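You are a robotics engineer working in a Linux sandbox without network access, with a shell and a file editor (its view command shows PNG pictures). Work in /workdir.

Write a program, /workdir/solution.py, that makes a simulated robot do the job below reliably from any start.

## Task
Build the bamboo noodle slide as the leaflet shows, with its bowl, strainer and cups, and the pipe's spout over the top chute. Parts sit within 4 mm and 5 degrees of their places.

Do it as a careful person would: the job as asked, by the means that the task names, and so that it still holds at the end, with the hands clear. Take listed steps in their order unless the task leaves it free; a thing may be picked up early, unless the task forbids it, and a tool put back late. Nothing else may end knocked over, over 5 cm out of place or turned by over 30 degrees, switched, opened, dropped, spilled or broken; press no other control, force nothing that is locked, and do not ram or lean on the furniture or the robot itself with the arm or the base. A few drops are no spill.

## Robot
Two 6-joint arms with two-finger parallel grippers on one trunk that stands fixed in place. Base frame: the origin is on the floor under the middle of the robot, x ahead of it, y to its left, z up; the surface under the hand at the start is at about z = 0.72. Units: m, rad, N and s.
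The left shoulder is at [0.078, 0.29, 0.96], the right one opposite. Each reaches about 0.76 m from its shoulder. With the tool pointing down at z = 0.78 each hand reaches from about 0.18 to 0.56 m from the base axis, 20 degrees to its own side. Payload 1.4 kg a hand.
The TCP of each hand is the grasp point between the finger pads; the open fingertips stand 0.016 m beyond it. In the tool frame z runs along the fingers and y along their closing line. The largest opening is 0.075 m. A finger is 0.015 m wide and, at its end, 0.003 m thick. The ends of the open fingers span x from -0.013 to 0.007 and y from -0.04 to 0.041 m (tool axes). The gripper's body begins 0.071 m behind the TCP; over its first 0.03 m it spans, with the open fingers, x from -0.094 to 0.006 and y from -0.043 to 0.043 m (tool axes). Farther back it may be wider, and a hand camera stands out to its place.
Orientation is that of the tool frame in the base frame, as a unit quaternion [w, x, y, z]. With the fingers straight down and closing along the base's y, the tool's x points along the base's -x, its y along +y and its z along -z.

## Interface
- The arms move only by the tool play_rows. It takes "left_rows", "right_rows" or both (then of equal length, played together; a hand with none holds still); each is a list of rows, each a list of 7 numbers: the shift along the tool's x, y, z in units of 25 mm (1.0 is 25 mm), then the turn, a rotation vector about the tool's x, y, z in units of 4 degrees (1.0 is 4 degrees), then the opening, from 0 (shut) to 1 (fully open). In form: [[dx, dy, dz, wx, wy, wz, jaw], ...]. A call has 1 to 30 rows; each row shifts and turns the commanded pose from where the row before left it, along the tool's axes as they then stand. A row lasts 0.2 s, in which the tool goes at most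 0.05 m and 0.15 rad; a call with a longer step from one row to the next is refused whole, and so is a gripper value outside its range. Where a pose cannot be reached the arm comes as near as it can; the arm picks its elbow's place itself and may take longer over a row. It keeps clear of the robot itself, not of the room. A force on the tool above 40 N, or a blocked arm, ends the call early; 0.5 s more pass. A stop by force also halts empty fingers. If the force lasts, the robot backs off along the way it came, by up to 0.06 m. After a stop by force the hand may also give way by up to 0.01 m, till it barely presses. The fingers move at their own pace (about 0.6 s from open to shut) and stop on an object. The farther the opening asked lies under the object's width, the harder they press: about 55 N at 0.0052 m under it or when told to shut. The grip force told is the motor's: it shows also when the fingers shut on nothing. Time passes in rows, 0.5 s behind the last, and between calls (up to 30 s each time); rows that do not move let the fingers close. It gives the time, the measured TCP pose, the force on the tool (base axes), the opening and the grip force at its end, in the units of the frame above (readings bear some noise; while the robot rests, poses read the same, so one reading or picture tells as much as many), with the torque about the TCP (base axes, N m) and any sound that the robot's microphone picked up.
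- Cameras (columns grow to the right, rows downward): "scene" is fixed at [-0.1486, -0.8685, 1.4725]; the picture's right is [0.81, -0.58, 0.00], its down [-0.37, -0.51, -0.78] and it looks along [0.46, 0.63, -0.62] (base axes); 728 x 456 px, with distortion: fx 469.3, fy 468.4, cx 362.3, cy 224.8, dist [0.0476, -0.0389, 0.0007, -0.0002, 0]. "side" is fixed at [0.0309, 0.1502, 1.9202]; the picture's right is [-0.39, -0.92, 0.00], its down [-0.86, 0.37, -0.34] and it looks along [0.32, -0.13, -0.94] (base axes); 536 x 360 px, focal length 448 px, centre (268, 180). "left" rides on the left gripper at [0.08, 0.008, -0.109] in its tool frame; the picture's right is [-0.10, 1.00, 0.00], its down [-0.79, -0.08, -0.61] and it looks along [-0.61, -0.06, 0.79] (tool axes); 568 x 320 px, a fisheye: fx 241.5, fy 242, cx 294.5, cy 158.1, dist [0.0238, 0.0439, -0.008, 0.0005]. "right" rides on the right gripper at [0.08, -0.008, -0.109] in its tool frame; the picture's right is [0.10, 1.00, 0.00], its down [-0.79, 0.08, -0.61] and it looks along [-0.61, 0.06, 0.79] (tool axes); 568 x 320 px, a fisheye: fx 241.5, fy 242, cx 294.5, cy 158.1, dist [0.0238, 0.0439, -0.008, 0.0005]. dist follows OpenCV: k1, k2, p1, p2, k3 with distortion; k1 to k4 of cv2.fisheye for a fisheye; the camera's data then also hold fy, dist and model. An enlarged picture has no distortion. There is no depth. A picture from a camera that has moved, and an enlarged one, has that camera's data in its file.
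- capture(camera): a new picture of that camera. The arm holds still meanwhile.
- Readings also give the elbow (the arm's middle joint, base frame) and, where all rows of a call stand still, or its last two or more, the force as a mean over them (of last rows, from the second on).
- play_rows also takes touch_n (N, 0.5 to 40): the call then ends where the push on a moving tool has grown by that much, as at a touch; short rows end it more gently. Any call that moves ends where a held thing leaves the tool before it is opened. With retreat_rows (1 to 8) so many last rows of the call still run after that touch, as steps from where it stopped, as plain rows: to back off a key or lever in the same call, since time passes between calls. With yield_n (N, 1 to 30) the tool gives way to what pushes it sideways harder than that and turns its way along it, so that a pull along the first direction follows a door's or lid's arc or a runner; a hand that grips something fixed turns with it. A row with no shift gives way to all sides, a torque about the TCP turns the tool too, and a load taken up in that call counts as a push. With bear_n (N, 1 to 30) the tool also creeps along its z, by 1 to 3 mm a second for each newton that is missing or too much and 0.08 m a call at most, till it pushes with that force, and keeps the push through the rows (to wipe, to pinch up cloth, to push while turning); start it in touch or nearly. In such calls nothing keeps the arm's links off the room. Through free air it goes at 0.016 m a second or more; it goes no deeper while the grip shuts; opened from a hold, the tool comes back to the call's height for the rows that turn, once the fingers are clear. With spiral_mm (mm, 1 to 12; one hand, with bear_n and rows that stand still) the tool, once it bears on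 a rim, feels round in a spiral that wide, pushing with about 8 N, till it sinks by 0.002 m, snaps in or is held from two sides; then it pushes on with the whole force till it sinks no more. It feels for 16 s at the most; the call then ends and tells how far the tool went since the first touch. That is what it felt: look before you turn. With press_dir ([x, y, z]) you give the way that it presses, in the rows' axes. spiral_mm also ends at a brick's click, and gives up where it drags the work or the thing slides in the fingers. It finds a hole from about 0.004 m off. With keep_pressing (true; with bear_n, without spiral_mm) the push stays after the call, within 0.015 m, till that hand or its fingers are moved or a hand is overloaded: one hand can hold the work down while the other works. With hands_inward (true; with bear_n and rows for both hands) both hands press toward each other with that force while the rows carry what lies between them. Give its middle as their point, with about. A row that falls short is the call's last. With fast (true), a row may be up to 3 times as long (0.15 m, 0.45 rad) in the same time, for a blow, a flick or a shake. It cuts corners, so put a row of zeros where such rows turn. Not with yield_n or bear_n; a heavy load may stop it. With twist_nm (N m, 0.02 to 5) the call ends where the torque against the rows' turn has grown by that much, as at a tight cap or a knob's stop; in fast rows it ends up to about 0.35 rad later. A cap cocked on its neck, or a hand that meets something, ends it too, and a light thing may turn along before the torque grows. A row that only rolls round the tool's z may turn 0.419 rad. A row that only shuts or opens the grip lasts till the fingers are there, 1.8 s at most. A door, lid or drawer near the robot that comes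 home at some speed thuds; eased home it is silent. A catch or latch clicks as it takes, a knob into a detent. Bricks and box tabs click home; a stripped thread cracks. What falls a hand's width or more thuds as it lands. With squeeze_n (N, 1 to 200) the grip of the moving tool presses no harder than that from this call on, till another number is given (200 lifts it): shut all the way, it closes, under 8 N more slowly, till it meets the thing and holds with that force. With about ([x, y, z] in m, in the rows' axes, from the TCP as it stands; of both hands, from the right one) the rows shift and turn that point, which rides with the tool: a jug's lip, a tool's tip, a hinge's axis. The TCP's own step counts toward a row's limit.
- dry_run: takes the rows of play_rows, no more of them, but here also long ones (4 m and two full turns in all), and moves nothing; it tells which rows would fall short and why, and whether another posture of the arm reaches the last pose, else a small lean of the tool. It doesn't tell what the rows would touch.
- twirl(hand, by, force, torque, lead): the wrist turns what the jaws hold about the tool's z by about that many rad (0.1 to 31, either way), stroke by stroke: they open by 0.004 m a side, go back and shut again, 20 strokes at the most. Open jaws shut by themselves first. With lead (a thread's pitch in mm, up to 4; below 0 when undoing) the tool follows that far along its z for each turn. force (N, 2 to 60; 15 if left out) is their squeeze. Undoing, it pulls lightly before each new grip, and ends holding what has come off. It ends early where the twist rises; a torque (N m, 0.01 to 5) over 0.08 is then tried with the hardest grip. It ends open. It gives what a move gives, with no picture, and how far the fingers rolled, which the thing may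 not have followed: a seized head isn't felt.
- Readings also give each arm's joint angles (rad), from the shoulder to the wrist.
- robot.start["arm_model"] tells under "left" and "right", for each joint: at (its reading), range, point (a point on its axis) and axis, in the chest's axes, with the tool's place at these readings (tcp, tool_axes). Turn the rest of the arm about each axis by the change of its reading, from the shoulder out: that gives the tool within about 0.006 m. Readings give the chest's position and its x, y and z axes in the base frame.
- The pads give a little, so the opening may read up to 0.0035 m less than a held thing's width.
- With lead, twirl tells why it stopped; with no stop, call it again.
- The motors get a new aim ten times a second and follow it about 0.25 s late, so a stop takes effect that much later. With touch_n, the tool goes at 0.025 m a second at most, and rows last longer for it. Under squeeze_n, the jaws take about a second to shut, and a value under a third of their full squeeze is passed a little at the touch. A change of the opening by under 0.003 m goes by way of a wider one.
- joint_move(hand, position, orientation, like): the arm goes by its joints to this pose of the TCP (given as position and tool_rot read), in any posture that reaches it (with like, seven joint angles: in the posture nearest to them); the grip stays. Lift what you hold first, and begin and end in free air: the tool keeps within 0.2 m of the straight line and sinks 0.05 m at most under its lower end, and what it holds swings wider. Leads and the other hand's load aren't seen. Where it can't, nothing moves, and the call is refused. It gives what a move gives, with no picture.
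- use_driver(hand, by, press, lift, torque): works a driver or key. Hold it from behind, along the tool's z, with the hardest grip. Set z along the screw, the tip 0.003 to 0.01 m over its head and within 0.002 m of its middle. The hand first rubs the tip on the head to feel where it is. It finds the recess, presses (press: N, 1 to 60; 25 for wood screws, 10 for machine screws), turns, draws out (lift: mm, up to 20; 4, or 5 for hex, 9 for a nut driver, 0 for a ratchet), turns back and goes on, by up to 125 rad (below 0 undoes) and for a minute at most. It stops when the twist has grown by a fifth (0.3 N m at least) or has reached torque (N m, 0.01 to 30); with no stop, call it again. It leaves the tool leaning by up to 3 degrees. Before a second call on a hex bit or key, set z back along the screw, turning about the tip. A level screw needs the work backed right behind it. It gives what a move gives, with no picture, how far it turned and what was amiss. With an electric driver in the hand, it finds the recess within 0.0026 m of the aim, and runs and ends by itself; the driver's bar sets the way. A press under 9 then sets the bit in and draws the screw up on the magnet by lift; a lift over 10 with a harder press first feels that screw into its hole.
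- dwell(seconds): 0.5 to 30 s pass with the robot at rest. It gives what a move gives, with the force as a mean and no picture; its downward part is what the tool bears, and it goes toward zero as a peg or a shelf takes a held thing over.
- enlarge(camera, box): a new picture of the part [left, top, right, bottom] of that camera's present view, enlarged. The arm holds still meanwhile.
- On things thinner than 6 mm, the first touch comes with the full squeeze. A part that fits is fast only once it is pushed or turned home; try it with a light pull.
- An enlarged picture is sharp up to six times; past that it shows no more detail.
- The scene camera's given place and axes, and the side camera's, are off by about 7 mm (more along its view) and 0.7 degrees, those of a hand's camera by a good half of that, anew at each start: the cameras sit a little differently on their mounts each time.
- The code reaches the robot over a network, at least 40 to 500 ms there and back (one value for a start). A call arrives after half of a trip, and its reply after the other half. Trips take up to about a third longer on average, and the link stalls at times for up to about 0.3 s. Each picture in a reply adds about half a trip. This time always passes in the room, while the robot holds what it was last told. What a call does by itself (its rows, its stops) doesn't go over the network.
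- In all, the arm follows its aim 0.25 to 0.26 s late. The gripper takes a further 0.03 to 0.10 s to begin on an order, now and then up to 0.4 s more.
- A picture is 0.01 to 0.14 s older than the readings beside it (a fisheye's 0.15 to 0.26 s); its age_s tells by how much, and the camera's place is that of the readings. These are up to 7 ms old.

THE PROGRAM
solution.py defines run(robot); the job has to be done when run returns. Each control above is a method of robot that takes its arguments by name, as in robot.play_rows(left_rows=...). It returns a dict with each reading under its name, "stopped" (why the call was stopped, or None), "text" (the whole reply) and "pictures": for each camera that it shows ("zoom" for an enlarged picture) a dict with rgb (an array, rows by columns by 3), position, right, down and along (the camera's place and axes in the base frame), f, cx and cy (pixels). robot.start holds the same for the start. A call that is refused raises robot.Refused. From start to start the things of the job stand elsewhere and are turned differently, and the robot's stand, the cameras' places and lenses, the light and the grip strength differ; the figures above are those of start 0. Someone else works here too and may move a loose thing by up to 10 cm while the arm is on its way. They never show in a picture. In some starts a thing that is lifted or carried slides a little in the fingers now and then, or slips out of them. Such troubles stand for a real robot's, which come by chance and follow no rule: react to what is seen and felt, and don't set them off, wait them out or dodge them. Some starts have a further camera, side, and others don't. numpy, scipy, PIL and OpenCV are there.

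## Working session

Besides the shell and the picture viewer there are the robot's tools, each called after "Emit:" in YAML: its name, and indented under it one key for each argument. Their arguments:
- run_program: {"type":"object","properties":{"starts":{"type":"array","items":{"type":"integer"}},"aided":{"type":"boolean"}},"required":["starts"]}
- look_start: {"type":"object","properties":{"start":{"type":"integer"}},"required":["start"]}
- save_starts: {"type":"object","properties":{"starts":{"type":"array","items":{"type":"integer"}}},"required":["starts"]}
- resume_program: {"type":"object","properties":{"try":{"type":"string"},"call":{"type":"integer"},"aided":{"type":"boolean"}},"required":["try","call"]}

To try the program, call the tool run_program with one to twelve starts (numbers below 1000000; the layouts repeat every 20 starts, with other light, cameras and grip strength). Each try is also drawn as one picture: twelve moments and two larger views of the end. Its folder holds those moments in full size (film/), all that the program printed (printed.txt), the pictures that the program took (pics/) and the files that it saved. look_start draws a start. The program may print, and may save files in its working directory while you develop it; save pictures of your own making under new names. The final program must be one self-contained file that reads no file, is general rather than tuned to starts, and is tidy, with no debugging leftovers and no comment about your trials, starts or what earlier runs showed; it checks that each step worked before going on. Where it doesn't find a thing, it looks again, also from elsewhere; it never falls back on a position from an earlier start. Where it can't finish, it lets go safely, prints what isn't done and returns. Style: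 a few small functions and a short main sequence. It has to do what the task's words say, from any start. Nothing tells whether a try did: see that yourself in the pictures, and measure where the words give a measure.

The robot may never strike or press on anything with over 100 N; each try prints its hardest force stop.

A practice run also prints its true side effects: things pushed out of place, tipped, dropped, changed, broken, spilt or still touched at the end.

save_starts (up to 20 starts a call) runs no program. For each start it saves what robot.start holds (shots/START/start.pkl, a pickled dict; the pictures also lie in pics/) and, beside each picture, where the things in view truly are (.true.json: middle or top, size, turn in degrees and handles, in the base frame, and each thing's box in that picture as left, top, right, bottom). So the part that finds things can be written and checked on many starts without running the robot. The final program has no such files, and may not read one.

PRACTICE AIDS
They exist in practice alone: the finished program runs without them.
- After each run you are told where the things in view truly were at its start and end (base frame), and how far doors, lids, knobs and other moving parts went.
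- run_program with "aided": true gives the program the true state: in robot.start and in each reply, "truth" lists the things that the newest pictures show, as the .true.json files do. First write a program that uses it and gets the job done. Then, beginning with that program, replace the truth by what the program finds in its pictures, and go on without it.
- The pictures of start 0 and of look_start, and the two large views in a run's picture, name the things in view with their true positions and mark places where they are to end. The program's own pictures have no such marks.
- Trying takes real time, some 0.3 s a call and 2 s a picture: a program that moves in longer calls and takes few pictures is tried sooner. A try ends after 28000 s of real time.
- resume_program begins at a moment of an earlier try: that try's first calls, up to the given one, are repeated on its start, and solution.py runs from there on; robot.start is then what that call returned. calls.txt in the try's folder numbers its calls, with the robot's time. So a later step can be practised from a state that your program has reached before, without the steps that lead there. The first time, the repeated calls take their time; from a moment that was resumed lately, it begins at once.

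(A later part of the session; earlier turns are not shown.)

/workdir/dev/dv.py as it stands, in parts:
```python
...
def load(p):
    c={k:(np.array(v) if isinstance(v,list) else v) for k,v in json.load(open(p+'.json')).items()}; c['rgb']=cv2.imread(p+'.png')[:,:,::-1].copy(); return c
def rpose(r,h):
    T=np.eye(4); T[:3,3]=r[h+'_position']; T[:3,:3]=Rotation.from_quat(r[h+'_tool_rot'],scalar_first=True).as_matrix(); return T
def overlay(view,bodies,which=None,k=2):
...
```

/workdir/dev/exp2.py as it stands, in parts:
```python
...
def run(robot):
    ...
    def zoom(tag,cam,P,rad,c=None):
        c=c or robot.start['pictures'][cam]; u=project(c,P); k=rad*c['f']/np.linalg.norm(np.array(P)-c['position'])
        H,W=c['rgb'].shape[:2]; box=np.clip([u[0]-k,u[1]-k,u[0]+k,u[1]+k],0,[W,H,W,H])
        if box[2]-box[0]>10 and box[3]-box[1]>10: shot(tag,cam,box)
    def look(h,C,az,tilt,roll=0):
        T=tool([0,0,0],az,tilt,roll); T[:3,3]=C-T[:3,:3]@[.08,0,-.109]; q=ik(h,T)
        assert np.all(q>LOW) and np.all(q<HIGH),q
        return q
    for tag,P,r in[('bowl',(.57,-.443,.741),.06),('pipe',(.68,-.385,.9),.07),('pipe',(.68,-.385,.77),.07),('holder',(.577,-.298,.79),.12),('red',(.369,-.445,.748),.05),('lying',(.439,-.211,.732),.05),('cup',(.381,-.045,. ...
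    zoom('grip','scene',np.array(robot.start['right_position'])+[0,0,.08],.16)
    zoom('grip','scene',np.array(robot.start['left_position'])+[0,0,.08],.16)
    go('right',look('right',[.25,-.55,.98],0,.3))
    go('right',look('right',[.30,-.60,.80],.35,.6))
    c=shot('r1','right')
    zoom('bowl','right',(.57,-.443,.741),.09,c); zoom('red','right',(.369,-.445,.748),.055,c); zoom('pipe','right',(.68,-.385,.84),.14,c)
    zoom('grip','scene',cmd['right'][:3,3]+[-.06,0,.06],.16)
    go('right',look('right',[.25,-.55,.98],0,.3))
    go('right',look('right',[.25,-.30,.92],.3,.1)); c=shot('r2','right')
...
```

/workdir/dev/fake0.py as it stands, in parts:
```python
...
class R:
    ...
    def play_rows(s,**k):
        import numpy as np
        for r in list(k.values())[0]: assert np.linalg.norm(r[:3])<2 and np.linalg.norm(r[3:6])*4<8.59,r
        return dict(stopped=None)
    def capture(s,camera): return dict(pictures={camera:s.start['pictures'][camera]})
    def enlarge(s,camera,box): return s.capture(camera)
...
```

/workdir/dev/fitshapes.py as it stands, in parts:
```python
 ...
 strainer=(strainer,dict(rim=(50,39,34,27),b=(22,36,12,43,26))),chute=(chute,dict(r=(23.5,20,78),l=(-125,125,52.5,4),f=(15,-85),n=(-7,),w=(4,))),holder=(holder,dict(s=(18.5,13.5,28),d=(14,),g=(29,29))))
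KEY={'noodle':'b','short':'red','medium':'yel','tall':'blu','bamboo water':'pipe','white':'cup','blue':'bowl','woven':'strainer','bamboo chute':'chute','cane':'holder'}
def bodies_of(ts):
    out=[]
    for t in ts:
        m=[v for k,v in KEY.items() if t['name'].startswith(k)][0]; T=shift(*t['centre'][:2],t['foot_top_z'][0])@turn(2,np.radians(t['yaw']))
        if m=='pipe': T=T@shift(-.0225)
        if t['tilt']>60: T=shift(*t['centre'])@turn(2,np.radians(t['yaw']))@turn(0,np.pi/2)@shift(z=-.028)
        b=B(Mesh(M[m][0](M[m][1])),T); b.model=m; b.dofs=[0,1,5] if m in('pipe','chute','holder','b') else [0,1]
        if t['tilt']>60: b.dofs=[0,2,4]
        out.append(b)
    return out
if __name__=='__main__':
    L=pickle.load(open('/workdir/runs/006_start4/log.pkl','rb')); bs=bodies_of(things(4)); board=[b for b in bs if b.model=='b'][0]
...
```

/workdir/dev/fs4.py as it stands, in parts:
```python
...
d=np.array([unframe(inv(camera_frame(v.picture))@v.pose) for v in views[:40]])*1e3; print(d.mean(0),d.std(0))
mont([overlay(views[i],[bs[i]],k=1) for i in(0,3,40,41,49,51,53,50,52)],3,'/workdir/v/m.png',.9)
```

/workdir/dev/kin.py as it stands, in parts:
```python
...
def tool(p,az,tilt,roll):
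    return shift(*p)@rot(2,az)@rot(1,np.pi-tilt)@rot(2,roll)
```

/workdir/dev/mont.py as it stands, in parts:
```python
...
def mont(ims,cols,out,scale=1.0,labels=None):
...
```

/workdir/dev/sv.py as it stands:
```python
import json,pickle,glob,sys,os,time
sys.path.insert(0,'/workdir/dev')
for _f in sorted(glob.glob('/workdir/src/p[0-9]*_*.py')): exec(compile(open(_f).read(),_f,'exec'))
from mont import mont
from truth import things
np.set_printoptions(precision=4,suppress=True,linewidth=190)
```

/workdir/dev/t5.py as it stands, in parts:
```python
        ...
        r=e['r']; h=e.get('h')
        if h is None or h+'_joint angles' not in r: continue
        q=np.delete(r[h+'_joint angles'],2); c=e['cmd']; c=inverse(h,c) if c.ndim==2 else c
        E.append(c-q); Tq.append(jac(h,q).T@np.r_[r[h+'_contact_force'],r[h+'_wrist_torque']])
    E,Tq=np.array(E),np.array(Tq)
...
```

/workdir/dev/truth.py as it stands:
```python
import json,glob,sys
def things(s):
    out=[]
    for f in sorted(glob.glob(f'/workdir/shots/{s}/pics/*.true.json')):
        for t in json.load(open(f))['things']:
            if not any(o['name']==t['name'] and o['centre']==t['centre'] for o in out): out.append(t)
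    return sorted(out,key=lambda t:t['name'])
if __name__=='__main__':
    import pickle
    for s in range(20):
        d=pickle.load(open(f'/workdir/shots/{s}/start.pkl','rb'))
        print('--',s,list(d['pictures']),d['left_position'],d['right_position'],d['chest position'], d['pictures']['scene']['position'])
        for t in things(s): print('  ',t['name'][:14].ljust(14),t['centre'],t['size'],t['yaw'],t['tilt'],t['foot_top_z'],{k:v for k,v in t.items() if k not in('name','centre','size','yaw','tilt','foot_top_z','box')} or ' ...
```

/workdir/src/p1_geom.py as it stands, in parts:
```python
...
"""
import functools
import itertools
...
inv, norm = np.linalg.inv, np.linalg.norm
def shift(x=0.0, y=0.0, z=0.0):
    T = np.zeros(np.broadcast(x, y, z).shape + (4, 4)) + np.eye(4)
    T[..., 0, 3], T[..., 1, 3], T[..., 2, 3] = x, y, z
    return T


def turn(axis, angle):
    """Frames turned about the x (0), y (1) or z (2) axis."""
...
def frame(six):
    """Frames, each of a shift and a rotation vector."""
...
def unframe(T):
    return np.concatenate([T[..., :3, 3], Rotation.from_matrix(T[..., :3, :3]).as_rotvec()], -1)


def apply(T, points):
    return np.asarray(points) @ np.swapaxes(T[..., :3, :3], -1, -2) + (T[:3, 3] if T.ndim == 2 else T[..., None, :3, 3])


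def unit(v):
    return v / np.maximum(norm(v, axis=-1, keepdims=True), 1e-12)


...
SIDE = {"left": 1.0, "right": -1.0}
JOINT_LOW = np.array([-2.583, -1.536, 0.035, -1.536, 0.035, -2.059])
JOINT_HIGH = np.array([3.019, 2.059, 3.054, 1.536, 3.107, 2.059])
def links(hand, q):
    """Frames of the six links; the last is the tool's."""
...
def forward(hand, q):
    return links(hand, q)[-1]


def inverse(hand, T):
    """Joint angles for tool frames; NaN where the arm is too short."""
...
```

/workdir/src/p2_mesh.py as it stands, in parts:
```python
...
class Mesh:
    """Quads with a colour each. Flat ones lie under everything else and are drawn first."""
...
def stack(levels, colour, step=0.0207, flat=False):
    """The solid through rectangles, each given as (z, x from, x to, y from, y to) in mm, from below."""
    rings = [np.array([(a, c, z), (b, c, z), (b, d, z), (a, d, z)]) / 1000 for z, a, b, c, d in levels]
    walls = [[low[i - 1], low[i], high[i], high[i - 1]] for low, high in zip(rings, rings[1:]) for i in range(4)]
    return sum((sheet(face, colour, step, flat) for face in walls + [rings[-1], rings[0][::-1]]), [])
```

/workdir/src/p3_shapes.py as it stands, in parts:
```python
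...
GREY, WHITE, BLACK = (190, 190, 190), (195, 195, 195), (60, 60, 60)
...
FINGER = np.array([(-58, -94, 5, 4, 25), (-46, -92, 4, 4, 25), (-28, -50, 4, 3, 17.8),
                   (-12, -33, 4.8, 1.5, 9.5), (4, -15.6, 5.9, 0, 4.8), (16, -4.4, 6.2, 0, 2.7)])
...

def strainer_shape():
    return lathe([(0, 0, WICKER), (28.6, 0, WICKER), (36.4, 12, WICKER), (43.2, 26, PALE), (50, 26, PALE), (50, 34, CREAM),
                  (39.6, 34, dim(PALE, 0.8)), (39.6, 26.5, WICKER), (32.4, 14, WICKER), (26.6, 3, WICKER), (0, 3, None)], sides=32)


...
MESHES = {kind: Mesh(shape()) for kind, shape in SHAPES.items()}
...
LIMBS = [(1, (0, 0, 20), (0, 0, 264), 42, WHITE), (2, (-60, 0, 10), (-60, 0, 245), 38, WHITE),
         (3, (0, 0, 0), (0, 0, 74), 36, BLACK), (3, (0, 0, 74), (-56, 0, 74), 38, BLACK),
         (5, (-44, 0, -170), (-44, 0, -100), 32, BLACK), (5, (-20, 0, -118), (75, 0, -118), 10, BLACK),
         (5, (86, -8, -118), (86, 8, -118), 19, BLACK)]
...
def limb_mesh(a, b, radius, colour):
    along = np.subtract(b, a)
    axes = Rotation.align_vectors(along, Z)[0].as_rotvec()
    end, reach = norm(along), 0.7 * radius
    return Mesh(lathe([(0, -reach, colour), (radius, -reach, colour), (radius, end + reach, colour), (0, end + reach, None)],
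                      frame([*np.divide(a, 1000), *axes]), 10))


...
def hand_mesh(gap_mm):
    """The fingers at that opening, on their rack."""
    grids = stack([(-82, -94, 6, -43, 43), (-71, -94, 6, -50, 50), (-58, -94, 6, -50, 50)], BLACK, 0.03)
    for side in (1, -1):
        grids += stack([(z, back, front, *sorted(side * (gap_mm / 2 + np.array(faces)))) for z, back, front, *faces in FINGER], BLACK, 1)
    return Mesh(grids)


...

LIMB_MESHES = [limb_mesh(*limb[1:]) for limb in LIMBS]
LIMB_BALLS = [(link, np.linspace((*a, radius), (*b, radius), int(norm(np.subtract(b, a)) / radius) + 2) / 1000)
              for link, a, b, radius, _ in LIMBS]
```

```bash
cd /workdir/src
python - <<'E'
s=open('p3_shapes.py').read()
s=s.replace('''    """The fingers at that opening, on their rack."""
    grids = stack([(-82, -94, 6, -43, 43), (-71, -94, 6, -50, 50), (-58, -94, 6, -50, 50)], BLACK, 0.03)
    for side in (1, -1):
        grids += stack([(z, back, front, *sorted(side * (gap_mm / 2 + np.array(faces)))) for z, back, front, *faces in FINGER], BLACK, 1)
    return Mesh(grids)
''','''    """The two fingers at that opening."""
    grids = []
    for side in (1, -1):
        levels = [(z, back, front, *sorted(side * (gap_mm / 2 + np.array(faces)))) for z, back, front, *faces in FINGER]
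        grids += stack(levels, BLACK, 1)
    return Mesh(grids)
''').replace('''LIMB_MESHES = [limb_mesh(*limb[1:]) for limb in LIMBS]
''','''LIMB_MESHES = [(limb[0], limb_mesh(*limb[1:])) for limb in LIMBS]
LIMB_MESHES.append((5, Mesh(stack([(-82, -94, 6, -50, 50), (-56, -94, 8, -55, 55)], BLACK, 0.03))))
''')
open('p3_shapes.py','w').write(s)
E
cat > p4_view.py <<'E'
# ---------------------------------------------------------------- pictures

TONES = np.array([[1, -1, 0], [0.5, 0.5, -1], [0.2, 0.2, 0.2]], np.float32)
Solid = collections.namedtuple("Solid", "mesh pose")


def tones(rgb):
    """Two hues and a brightness whose differences depend on neither exposure nor colour cast."""
    return np.log(np.asarray(rgb, np.float32) + 12) @ TONES.T


def camera_frame(picture):
    T = shift(*picture["position"])
    T[:3, :3] = Rotation.from_matrix(np.array([picture[k] for k in ("right", "down", "along")]).T).as_matrix()
    return T


def blurred(image, sigma):
    return cv2.GaussianBlur(np.asarray(image, np.float32), (0, 0), sigma)


def sample(image, pixels):
    flat = np.asarray(pixels, np.float32).reshape(len(pixels), -1, 2)
    found = cv2.remap(image, flat, None, cv2.INTER_LINEAR, borderMode=cv2.BORDER_REPLICATE)
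    return found.reshape(pixels.shape[:-1] + found.shape[2:])


class View:
    """A picture, the frame of its camera, and the limbs of the robot that may hide things in it."""

    def __init__(self, picture, pose, blockers=()):
        self.picture, self.pose, self.blockers = picture, pose, list(blockers)
        self.size = np.array(picture["rgb"].shape[1::-1])
        self.focal = np.array([picture["f"], picture.get("fy", picture["f"])])
        self.middle = np.array([picture["cx"], picture["cy"]])
        self.fisheye = picture.get("model") == "fisheye"
        self.rgb = blurred(picture["rgb"], 0.7)

    def pixels(self, P):
        """Pixels of points given in the camera's frame."""
        k = np.asarray(self.picture.get("dist", np.zeros(5)))
        if self.fisheye:
            r = np.maximum(np.hypot(P[..., :1], P[..., 1:2]), 1e-9)
            angle = np.minimum(np.arctan2(r, P[..., 2:]), 1.7)
            p = P[..., :2] / r * angle * np.polyval([*k[3::-1], 1], angle ** 2)
        else:
            p = P[..., :2] / np.maximum(P[..., 2:], 1e-3)
            if np.any(k):
                r2 = np.minimum(p[..., :1] ** 2 + p[..., 1:] ** 2, 1.2)
                p = p * (np.polyval([k[4], k[1], k[0], 1], r2) + 2 * (p @ k[[3, 2]])[..., None]) + r2 * k[[3, 2]]
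        return p * self.focal + self.middle

    def project(self, points):
        return self.pixels(apply(inv(self.pose), points))

    def shows(self, pixels, border=3):
        inside = ((pixels >= border) & (pixels < self.size - 1 - border)).all(-1)
        return inside & (norm((pixels - self.middle) / self.focal, axis=-1) < 1.1) if self.fisheye else inside


class Sketch:
    """What a view should show of some solids, face by face."""

    def __init__(self, view, solids):
        self.view, self.solids = view, [Solid(s.mesh, s.pose) for s in [*solids, *view.blockers]]
        self.frames = [inv(view.pose) @ s.pose for s in self.solids]
        meshes = [s.mesh for s in self.solids]
        quads = np.concatenate([apply(T, m.quads) for T, m in zip(self.frames, meshes)])
        self.normal = np.concatenate([m.normal @ T[:3, :3].T for T, m in zip(self.frames, meshes)])
        light = 0.8 + 0.2 * self.normal @ view.pose[2, :3]
        self.colour = np.vstack([np.concatenate([m.colour for m in meshes]) * light[:, None], GREY])
        self.owner = np.r_[np.repeat(np.arange(len(meshes)), [len(m.quads) for m in meshes]), -1]
        centre, corners = quads.mean(1), view.pixels(quads)
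        self.offset = (centre * self.normal).sum(1)
        self.front = self.offset < 0
        shown = np.flatnonzero(self.front & (quads[..., 2] > 0.015).all(1)
                               & (corners.max(1) > 0).all(1) & (corners.min(1) < view.size).all(1))
        depth = norm(centre, axis=1) + 10 * np.concatenate([m.flat for m in meshes])
        corners = np.round(np.clip(corners, -3e4, 3e4) * 8).astype(np.int32)
        self.faces = np.full(view.size[::-1], -1, np.int32)
        for face in shown[np.argsort(-depth[shown])]:
            cv2.fillConvexPoly(self.faces, corners[face], int(face), 8, 3)

    def face_at(self, pixels):
        u, v = np.moveaxis(np.clip(np.round(pixels), 0, self.view.size - 1).astype(int), -1, 0)
        return self.faces[v, u]

    def clear_to(self, seen, face, slack=0.004):
        """Whether these faces leave those points (in the camera's frame) in sight."""
        meets = self.offset[face] / np.minimum((self.normal[face] * seen).sum(-1), -1e-9)
        return (face < 0) | ((1 - meets) * norm(seen, axis=-1) < slack)

    def sees(self, points, slack):
        seen = apply(inv(self.view.pose), points)
        pixels = self.view.pixels(seen)
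        return self.view.shows(pixels) & self.clear_to(seen, self.face_at(pixels), slack)

    def edges(self, index, most=300):
        """Points on a solid's visible edges, the edges' normals in the picture, and the step in tone across."""
        view, mesh, T = self.view, self.solids[index].mesh, self.frames[index]
        a, b = self.front[self.owner[:-1] == index][mesh.sides].T
        ends = mesh.edges[(a != b) | (a & mesh.marked)]
        ends = ends[(apply(T, ends)[..., 2] > 0.015).all(1)]
        along = np.diff(view.pixels(apply(T, ends)), axis=1)[:, 0]
        lengths = np.minimum(norm(along, axis=1), 300)
        marks = np.arange(1.5, lengths.sum() - 1, 3)
        k = np.searchsorted(np.cumsum(lengths), marks)
        points = ends[k, 1] + ((np.cumsum(lengths)[k] - marks) / lengths[k])[:, None] * (ends[k, 0] - ends[k, 1])
        seen, normals = apply(T, points), unit(along[k]) @ [[0, 1], [-1, 0]]
        pixels = view.pixels(seen)
        before, on, after = faces = np.array([self.face_at(pixels + d * normals) for d in (-1.6, 0, 1.6)])
        step = tones(self.colour[after]) - tones(self.colour[before])
        good = np.flatnonzero(view.shows(pixels) & ((self.owner[before] == index) | (self.owner[after] == index))
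                              & self.clear_to(seen, faces).all(0) & (norm(step, axis=1) > 0.06))
        good = good[np.linspace(0, len(good) - 1, min(most, len(good))).astype(int)]
        return points[good], normals[good], step[good]


def likeness(found, expected):
    """How well steps in tone match the expected ones: 0 to 1."""
    size = norm(expected, axis=-1)
    along = np.maximum((found * expected).sum(-1) / size, 0)
    return along ** 3 / (((found * found).sum(-1) + 1e-6) * (along + 0.3 * size + 0.02))


def match_edges(view, pixels, normals, steps, reach):
    """The offset of the best matching edge near each point, and how well it matches."""
    stride = max(0.5, reach / 12)
    offsets = np.arange(-np.ceil(reach / stride) - 1, np.ceil(reach / stride) + 2) * stride
    line = pixels[:, None] + offsets[:, None] * normals[:, None]
    ahead, behind = (sample(view.rgb, line + s * max(1.3, stride) * normals[:, None]) for s in (1, -1))
    like = likeness(tones(ahead) - tones(behind), steps[:, None])
    sharp = np.where(like > 0.02, norm(ahead - behind, axis=-1), 0)
    before, here, after = sharp[:, :-2], sharp[:, 1:-1], sharp[:, 2:]
    merit = like[:, 1:-1] * ((here >= before) & (here > after))
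    best = np.arange(len(merit)), (merit * np.exp(-(offsets[1:-1] / reach) ** 2)).argmax(1)
    fine = 0.5 * (before - after)[best] / np.minimum((before + after - 2 * here)[best], -1e-9)
    return offsets[1:-1][best[1]] + np.clip(fine, -0.5, 0.5) * stride, merit[best]


class Outline:
    """A solid's edges in one view, to be laid on the picture's by a small change of the solid's frame T."""

    def __init__(self, view, T, spread, points, normals, steps):
        self.view, self.T, self.spread = view, T, spread
        self.points, self.normals, self.steps = points, normals, steps
        self.per_mm = view.focal[0] / norm(T[:3, 3]) / 1000

    def pixels(self, change, every=1):
        return self.view.pixels(apply(self.T @ frame(change), self.points[::every]))

    def slopes(self, change):
        pixels = self.pixels(change + np.eye(7, 6, -1) * 1e-5)
        return pixels[0], (pixels[1:] - pixels[0]) / 1e-5

    def slide(self):
        """Tries all likely shifts across the picture. Gives the best change, and how far edges may still be off."""
        slopes = self.slopes(np.zeros(6))[1]
        moves = slopes.mean(1)
        scatter = moves.T @ self.spread @ moves + 0.5 * np.eye(2)
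        gain = self.spread @ moves @ inv(scatter)
        stride = max(1.3, 0.3 * np.sqrt(np.linalg.eigvalsh(scatter)[1]))
        grid = np.mgrid[-12:13, -12:13].reshape(2, -1).T * stride
        odds = (grid @ inv(scatter) * grid).sum(1)
        changes, every = grid[odds < 13] @ gain.T, len(self.points) // 120 + 1
        image, pixels = tones(blurred(self.view.rgb, 0.5 * stride)), self.pixels(changes, every)
        across = stride * self.normals[::every]
        like = likeness(sample(image, pixels + across) - sample(image, pixels - across), self.steps[::every])
        slopes = (slopes * self.normals).sum(-1)
        left = (slopes * ((self.spread - gain @ moves.T @ self.spread) @ slopes)).sum(0).mean()
        return changes[(like.mean(1) * (1 - odds[odds < 13] / 90)).argmax()], min(2 * np.sqrt(left) + stride, 24)

    def fit(self):
        """Gives the share of edges found, the frame's change, and the picture's evidence as normal equations."""
        change, reach = self.slide()
        last = max(1.6, 0.8 * self.per_mm)
        for reach in np.geomspace(max(reach, 1.5 * last), last, 5 + int(reach > 3 * last) * 2):
            pixels, slopes = self.slopes(change)
            slopes = (slopes * self.normals).sum(-1)
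            offsets, merit = match_edges(self.view, pixels, self.normals, self.steps, reach)
            offsets, trust = offsets + change @ slopes, np.minimum(merit / 0.4, 1) ** 2
            trust = trust * min(1, 40 / (trust.sum() + 1e-9)) / (0.5 + 0.2 * self.per_mm) ** 2
            for _ in range(4):
                weighted = slopes * trust / (1 + (3 * (offsets - change @ slopes) / reach) ** 2)
                H, h = weighted @ slopes.T, weighted @ offsets
                change = np.linalg.solve(np.eye(6) + self.spread @ H, self.spread @ h)
        found = np.mean(np.minimum(merit / 0.25, 1) * (np.abs(offsets - change @ slopes) < 0.6 * last))
        soften = inv(np.eye(6) + H @ self.model_error())
        return found, change, soften @ H, soften @ h

    def model_error(self):
        """What no number of edge points can beat, since the model is a little off."""
        share, ray = 0.0003 / norm(self.points.std(0)), inv(self.T)[:3, 3]
        return block_diag(0.00015 ** 2 * np.eye(3) + np.outer(ray, ray) * share ** 2, (0.6 * share) ** 2 * np.eye(3))


E
sed -i 's/^import functools/import collections\nimport functools/' p1_geom.py
cat > p5_belief.py <<'E'
# ---------------------------------------------------------------- what is known, and how well

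def spread_of(across, up, tilt, yaw):
    """Standard deviations of a frame, from mm and degrees."""
    return np.r_[np.array([across, across, up]) / 1000, np.radians([tilt, tilt, yaw])]


class Belief:
    """One Kalman filter over all that is unsure: the arms' errors, the cameras and the things."""

    def __init__(self):
        self.x, self.P = np.zeros(0), np.zeros((0, 0))

    def add(self, spread):
        self.x, self.P = np.r_[self.x, np.zeros(6)], block_diag(self.P, np.diag(np.square(spread)))
        return slice(len(self.x) - 6, len(self.x))

    def loosen(self, slot, spread, keep=1.0):
        self.x[slot] *= keep
        self.P[slot] *= keep
        self.P[:, slot] *= keep
        self.P[slot, slot] += np.diag(np.square(spread))

    def between(self, a, b, point=np.zeros(3)):
        """The frame of b, moved to one of its points, as seen from a; and its slopes by the state."""
        states = self.x + np.eye(len(self.x) + 1, len(self.x), -1) * 1e-5
        T = inv(a.at(states)) @ b.at(states) @ shift(*point)
        return T[0], unframe(inv(T[0]) @ T[1:]).T / 1e-5

    def absorb(self, J, H, h):
        gain = self.P @ J.T @ inv(np.eye(6) + H @ J @ self.P @ J.T)
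        self.x = self.x + gain @ h
        self.P = self.P - gain @ H @ J @ self.P
        self.P = (self.P + self.P.T) / 2


class Thing:
    """A camera or a part, whose frame is estimated: at rest in the room, or riding on an arm's tool."""

    def __init__(self, belief, kind, pose, spread, arm=None):
        self.belief, self.kind, self.mesh = belief, kind, MESHES.get(kind)
        self.slot, self.lost, self.goal = belief.add(np.zeros(6)), False, None
        self.put(pose, spread, arm)

    def put(self, pose, spread, arm=None):
        self.arm, self.anchor = arm, shift(*pose[:3, 3])
        self.offset = inv(arm.pose if arm else self.anchor) @ pose
        self.belief.loosen(self.slot, spread, keep=0)

    def loosen(self, spread):
        self.belief.loosen(self.slot, spread)

    def at(self, x):
        return (self.arm.at(x) if self.arm else self.anchor) @ frame(x[..., self.slot]) @ self.offset

    @property
    def pose(self):
        return self.at(self.belief.x)


E
cat > p6_arm.py <<'E'
# ---------------------------------------------------------------- the arms

ROW_UNITS = np.repeat([0.025, np.radians(4)], 3)
FULL_GAP = 0.075
# A joint moves once its command leads it by about this much; its link then trails the reading by a share of that.
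FRICTION = np.array([5, 23, 18, 18, 10, 12]) / 1000
TRAIL = np.array([0.9, 0.15, 0.12, 0.3, 0.25, 0.8])
PLAY = np.array([1.5, 1.5, 2, 4, 3.5, 6]) / 1000


class Setback(Exception):
    """A step did not work out; it may be tried again."""


def row_lengths(hand, path):
    """How much of the longest allowed row each step of a path of joint angles takes."""
    frames = forward(hand, path)
    steps = unframe(inv(frames[:-1]) @ frames[1:])
    return np.maximum(norm(steps[:, :3], axis=1) / 0.05, norm(steps[:, 3:], axis=1) / 0.15)


def along(path, lengths, marks):
    ends = np.r_[0, np.cumsum(lengths + 1e-9)]
    return np.stack([np.interp(marks, ends, joint) for joint in np.transpose(path)], -1)


class Arm:
    """Moves an arm by where its links truly are, which the filter learns from the pictures."""

    def __init__(self, robot, belief, hand):
        self.robot, self.belief, self.hand, self.held = robot, belief, hand, None
        self.offsets, self.play = belief.add([0.015, 0.025, 0.025, 0.045, 0.035, 0.035]), belief.add(PLAY)
        self.trail, self.stand = belief.add(0.3 * TRAIL + 0.05), belief.add(spread_of(10, 6, 0.6, 0.6))
        self.shoulder = shift(0.06, 0.3 * SIDE[hand], 0.96)
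        self.sense, self.leads, self.opening = np.zeros(6), np.array([FRICTION, FRICTION]), FULL_GAP
        self.read(robot.start)
        self.command = inverse(hand, self.told)

    def read(self, reply):
        self.reading = np.delete(reply[self.hand + "_joint angles"], 2)
        self.gap, self.force = reply[self.hand + "_finger_gap"], np.array(reply[self.hand + "_contact_force"])
        self.told = shift(*reply[self.hand + "_position"])
        self.told[:3, :3] = Rotation.from_quat(np.roll(reply[self.hand + "_tool_rot"], -1)).as_matrix()

    def error(self, x, lead):
        """What a link's true angle has beyond its reading."""
        lead = np.clip(lead, -1.6 * FRICTION, 1.6 * FRICTION)
        return x[..., self.offsets] + x[..., self.play] - (TRAIL + x[..., self.trail]) * lead

    def joints(self, x=None):
        return self.reading + self.error(self.belief.x if x is None else x, self.command - self.reading)

    def base(self, x=None):
        return self.shoulder @ frame((self.belief.x if x is None else x)[..., self.stand]) @ inv(self.shoulder)

    def at(self, x):
        return self.base(x) @ forward(self.hand, self.joints(x))

    @property
    def pose(self):
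        return self.at(self.belief.x)

    @property
    def mesh(self):
        return hand_mesh(round(self.gap * 2000) / 2)

    def limbs(self):
        frames = self.base() @ np.array(links(self.hand, self.joints()))
        return [Solid(mesh, frames[link]) for link, mesh in LIMB_MESHES]

    def solve(self, poses):
        return inverse(self.hand, inv(self.base()) @ poses)

    def slack(self, q):
        """How far true joint angles keep from the joints' ends, and from a stretched elbow."""
        q = q - self.belief.x[self.offsets]
        room = np.minimum(np.minimum(q - JOINT_LOW, JOINT_HIGH - q) - [0, 0, 0.35, 0, 0.3, 0], 1).min(-1)
        return np.nan_to_num(room, nan=-1)

    def send(self, commands):
        """Plays commanded joint angles, one set a row, in more rows where a step is too long."""
        path = [self.command]
        for command in np.clip(commands, JOINT_LOW + 0.005, JOINT_HIGH - 0.005):
            pieces = int(row_lengths(self.hand, [path[-1], command])[0] / 0.93) + 1
            path += list(np.linspace(path[-1], command, pieces + 1)[1:])
        frames = forward(self.hand, path)
        rows = np.c_[unframe(inv(frames[:-1]) @ frames[1:]) / ROW_UNITS, np.full(len(path) - 1, self.opening / FULL_GAP)]
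        keep = np.exp(-np.ptp(path, axis=0).max() / 0.3) * 0.95
        self.belief.loosen(self.play, PLAY * np.sqrt(1 - keep ** 2), keep)
        for first in range(0, len(rows), 30):
            reply = self.robot.play_rows(**{self.hand + "_rows": rows[first:first + 30].tolist()})
            self.command = path[min(first + 30, len(rows))]
            self.read(reply)
            trouble = reply["stopped"] or next((key for key in reply if "out of reach" in key), None)
            if trouble:
                self.recover()
                raise Setback(f"the {self.hand} arm was stopped: {trouble}")

    def recover(self):
        """After a stop it is unknown what the arm was last told, so it is told to stay where it is."""
        self.command, self.sense = inverse(self.hand, self.told), np.zeros(6)
        quaternion = np.roll(Rotation.from_matrix(self.told[:3, :3]).as_quat(), 1)
        with contextlib.suppress(self.robot.Refused):
            self.read(self.robot.joint_move(hand=self.hand, position=self.told[:3, 3].tolist(), orientation=quaternion.tolist(),
                                            like=np.insert(self.reading, 2, 0).tolist()))

    def follow(self, path):
        """Takes the links through these true angles, one set a row, leading each joint by its friction."""
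        commands = []
        for before, after in zip([self.joints(), *path], path):
            self.sense = np.clip(self.sense + (after - before) / 0.0015, -1, 1)
            lead = self.sense * np.where(self.sense > 0, *self.leads)
            commands.append(after - self.error(self.belief.x, lead) + lead)
        self.send(commands)

    def travel(self, corners, pace=0.8):
        """Goes through some sets of joint angles, starting and ending gently."""
        corners = [self.joints(), *corners]
        path = np.concatenate([np.linspace(a, b, 16) for a, b in zip(corners, corners[1:])])
        lengths = np.maximum(row_lengths(self.hand, path), np.abs(np.diff(path, axis=0)).max(1) / 0.15)
        speeds = np.arange(1, 200)
        speeds = next(v for v in (np.minimum(np.minimum(speeds[:n], speeds[:n][::-1] - 0.6) / 4, 1) * pace for n in speeds)
                      if v.sum() >= lengths.sum())
        self.follow(along(path, lengths, np.r_[np.cumsum(speeds) / speeds.sum(), 1] * lengths.sum()))

    def glide(self, goal, step=0.006):
        """Goes straight to a pose nearby, in rows no longer than step, and slower toward the end."""
        start = self.pose
        way = unframe(inv(start) @ goal)
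        rows = int(max(norm(way[:3]), 0.15 * norm(way[3:])) / step) + 1
        shares = np.r_[np.arange(1, rows), rows - 0.4, rows - 0.1, rows][:, None] / rows
        path = self.solve(start @ frame(shares * way))
        if self.slack(path[-1]) < -0.03 or np.isnan(path).any():
            raise Setback(f"the {self.hand} arm does not reach there")
        self.follow(path)

    def settle(self, goal, point, within=0.0007):
        """Glides to a pose in free air and corrects till a point (in the tool's frame) is where it should be."""
        for _ in range(4):
            self.glide(goal)
            lead = np.clip(self.sense * (self.command - self.reading), 0.5 * FRICTION, 1.8 * FRICTION)
            self.leads += 0.6 * (lead - self.leads) * [self.sense > 0.99, self.sense < -0.99]
            if norm((apply(self.pose, point) - apply(goal, point)) * [1, 1, 0.4]) < within:
                break

    def grip(self, opening):
        self.opening = float(np.clip(opening, 0, FULL_GAP))
        self.send([self.command])


E
sed -i 's/^import collections/import collections\nimport contextlib/' p1_geom.py
cat > p7_bench.py <<'E'
# ---------------------------------------------------------------- looking

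class Bench:
    """The robot, its cameras and the things before it."""

    def __init__(self, robot):
        self.robot, self.belief, self.things, self.base = robot, Belief(), [], None
        self.arms = {hand: Arm(robot, self.belief, hand) for hand in SIDE}
        self.cameras, self.dice = {}, np.random.default_rng(0)
        for name, picture in robot.start["pictures"].items():
            arm = self.arms.get(name)
            pose = arm.pose @ inv(arm.told) @ camera_frame(picture) if arm else camera_frame(picture)
            self.cameras[name] = Thing(self.belief, name, pose, spread_of(3, 3, 0.4, 0.4) if arm else spread_of(9, 9, 0.6, 0.6), arm)

    def add(self, kind, pose, spread):
        self.things.append(Thing(self.belief, kind, pose, spread))
        return self.things[-1]

    def known(self):
        return [thing for thing in self.things if not thing.lost]

    def view(self, name, picture=None):
        """A camera's picture with the robot as it stands now; without a picture, just its field of view."""
        limbs = [solid for arm in self.arms.values() for solid in (Solid(arm.mesh, arm.pose), *arm.limbs())]
        return View(picture or self.robot.start["pictures"][name], self.cameras[name].pose, limbs)

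    def picture(self, name, points=None):
        """A new view, enlarged round some points if these are given."""
        if points is not None:
            field = self.view(name)
            pixels = np.clip(field.project(points), 0, field.size)
            middle, half = (pixels.max(0) + pixels.min(0)) / 2, np.maximum(np.ptp(pixels, axis=0) / 2, field.size / 14)
            box = np.clip([middle - half, middle + half], 0, field.size)
            with contextlib.suppress(self.robot.Refused):
                return self.view(name, self.robot.enlarge(camera=name, box=box.ravel().tolist())["pictures"]["zoom"])
        return self.view(name, self.robot.capture(camera=name)["pictures"][name])

    def learn(self, name, view, things):
        """Fits things (or a hand) in a view and learns from those found. Gives the share of edges found for each in sight."""
        solids = [*things, *(thing for thing in self.known() if thing not in things)]
        sketch, camera, shares = Sketch(view, solids), self.cameras[name], {}
        for index, thing in enumerate(things):
            points, normals, steps = sketch.edges(index)
            if len(points) >= 25:
                T, J = self.belief.between(camera, thing, points.mean(0))
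                outline = Outline(view, T, J @ self.belief.P @ J.T, points - points.mean(0), normals, steps)
                shares[thing], _, H, h = outline.fit()
                if shares[thing] > FOUND:
                    self.belief.absorb(J, H, h)
        view.pose = camera.pose
        return shares


FOUND = 0.35


E
cd ../dev; cat > t9.py <<'E'
from sv import *
KEY={'noodle':'base','short':'red','medium':'yellow','tall':'blue','bamboo water':'pipe','white':'cup','blue':'bowl','woven':'strainer','bamboo chute':'chute','cane':'holder'}
def true_poses(ts):
    out=[]
    for t in ts:
        m=[v for k,v in KEY.items() if t['name'].startswith(k)]
        if not m: continue
        m=m[0]; T=shift(*t['centre'][:2],t['foot_top_z'][0])@turn(2,np.radians(t['yaw']))
        if m=='pipe': T=T@shift(-.0225)
        if t['tilt']>60: T=shift(*t['centre'])@turn(2,np.radians(t['yaw']))@turn(0,np.pi/2)@shift(z=-.028)
        out.append((m,T))
    return out
class Dummy:
    Refused=KeyError
    def __init__(s,n): s.start=pickle.load(open(f'/workdir/shots/{n}/start.pkl','rb'))
def synth(view,solids):
    sk=Sketch(view,solids); return np.clip(sk.colour[sk.faces],0,255).astype('u1')[:,:,::-1].copy()
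def overlay(view,solids,k=1,which=None):
    im=cv2.resize(view.picture['rgb'][:,:,::-1],None,fx=k,fy=k,interpolation=cv2.INTER_CUBIC); sk=Sketch(view,solids)
    for i in range(len(solids)):
        p,n,s=sk.edges(i,3000)
        for u in view.project(apply(solids[i].pose,p)): cv2.circle(im,tuple(np.round((u+.5)*k-.5).astype(int)),0,(255,0,255),-1)
    return im
if __name__=='__main__':
    b=Bench(Dummy(3))
    for m,T in true_poses(things(3)): b.add(m,T,np.zeros(6))
    def Q(q1,q2,q3,tilt,q5,q6): return np.array([q1,q2,q3,np.pi-tilt-q2-q3,np.pi/2+q5,q6])
    ims=[]
    for q in[Q(0,-.25,1.55,.5,.25,-.6),Q(-.2,.35,1.0,.35,-.2,1.3),Q(.15,.45,.85,.45,-.1,-1.7),Q(.75,.1,1.25,.4,-.45,.3),Q(.5,-.1,1.35,.5,.3,.9)]:
        for h in('right','left'):
            a=b.arms[h]; a.reading=q.copy(); a.command=q.copy()
        for h in('right','left'):
            a=b.arms[h]; P=np.concatenate([apply(s.pose,s.mesh.quads).reshape(-1,3) for s in a.limbs()[2:]+[a]])
            print(h,q.round(2),a.pose[:3,3].round(2),'low %.3f ymax %.2f'%(P[:,2].min(),abs(P[:,1]).max()),'slack %.2f'%a.slack(q))
            v=b.view(h); v.blockers=v.blockers[:9] if h=='left' else v.blockers[9:]; ims.append(synth(v,b.things))
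    mont(ims,4,'/workdir/v/m.png',.8)
E
python t9.py
```

```text
right [ 0.   -0.25  1.55  1.34  1.82 -0.6 ] [ 0.31 -0.37  1.12] low 1.087 ymax 0.41 slack 0.19
left [ 0.   -0.25  1.55  1.34  1.82 -0.6 ] [0.31 0.37 1.12] low 1.087 ymax 0.41 slack 0.19
right [-0.2   0.35  1.    1.44  1.37  1.3 ] [ 0.47 -0.31  1.1 ] low 1.071 ymax 0.42 slack 0.09
left [-0.2   0.35  1.    1.44  1.37  1.3 ] [0.47 0.31 1.1 ] low 1.071 ymax 0.42 slack 0.09
right [ 0.15  0.45  0.85  1.39  1.47 -1.7 ] [ 0.52 -0.26  1.1 ] low 1.072 ymax 0.38 slack 0.14
left [ 0.15  0.45  0.85  1.39  1.47 -1.7 ] [0.52 0.26 1.1 ] low 1.072 ymax 0.38 slack 0.14
right [0.75 0.1  1.25 1.39 1.12 0.3 ] [ 0.24 -0.02  1.12] low 1.083 ymax 0.15 slack 0.14
left [0.75 0.1  1.25 1.39 1.12 0.3 ] [0.24 0.02 1.12] low 1.083 ymax 0.15 slack 0.14
right [ 0.5  -0.1   1.35  1.39  1.87  0.9 ] [ 0.33 -0.17  1.13] low 1.105 ymax 0.27 slack 0.14
left [ 0.5  -0.1   1.35  1.39  1.87  0.9 ] [0.33 0.17 1.13] low 1.105 ymax 0.27 slack 0.14
```

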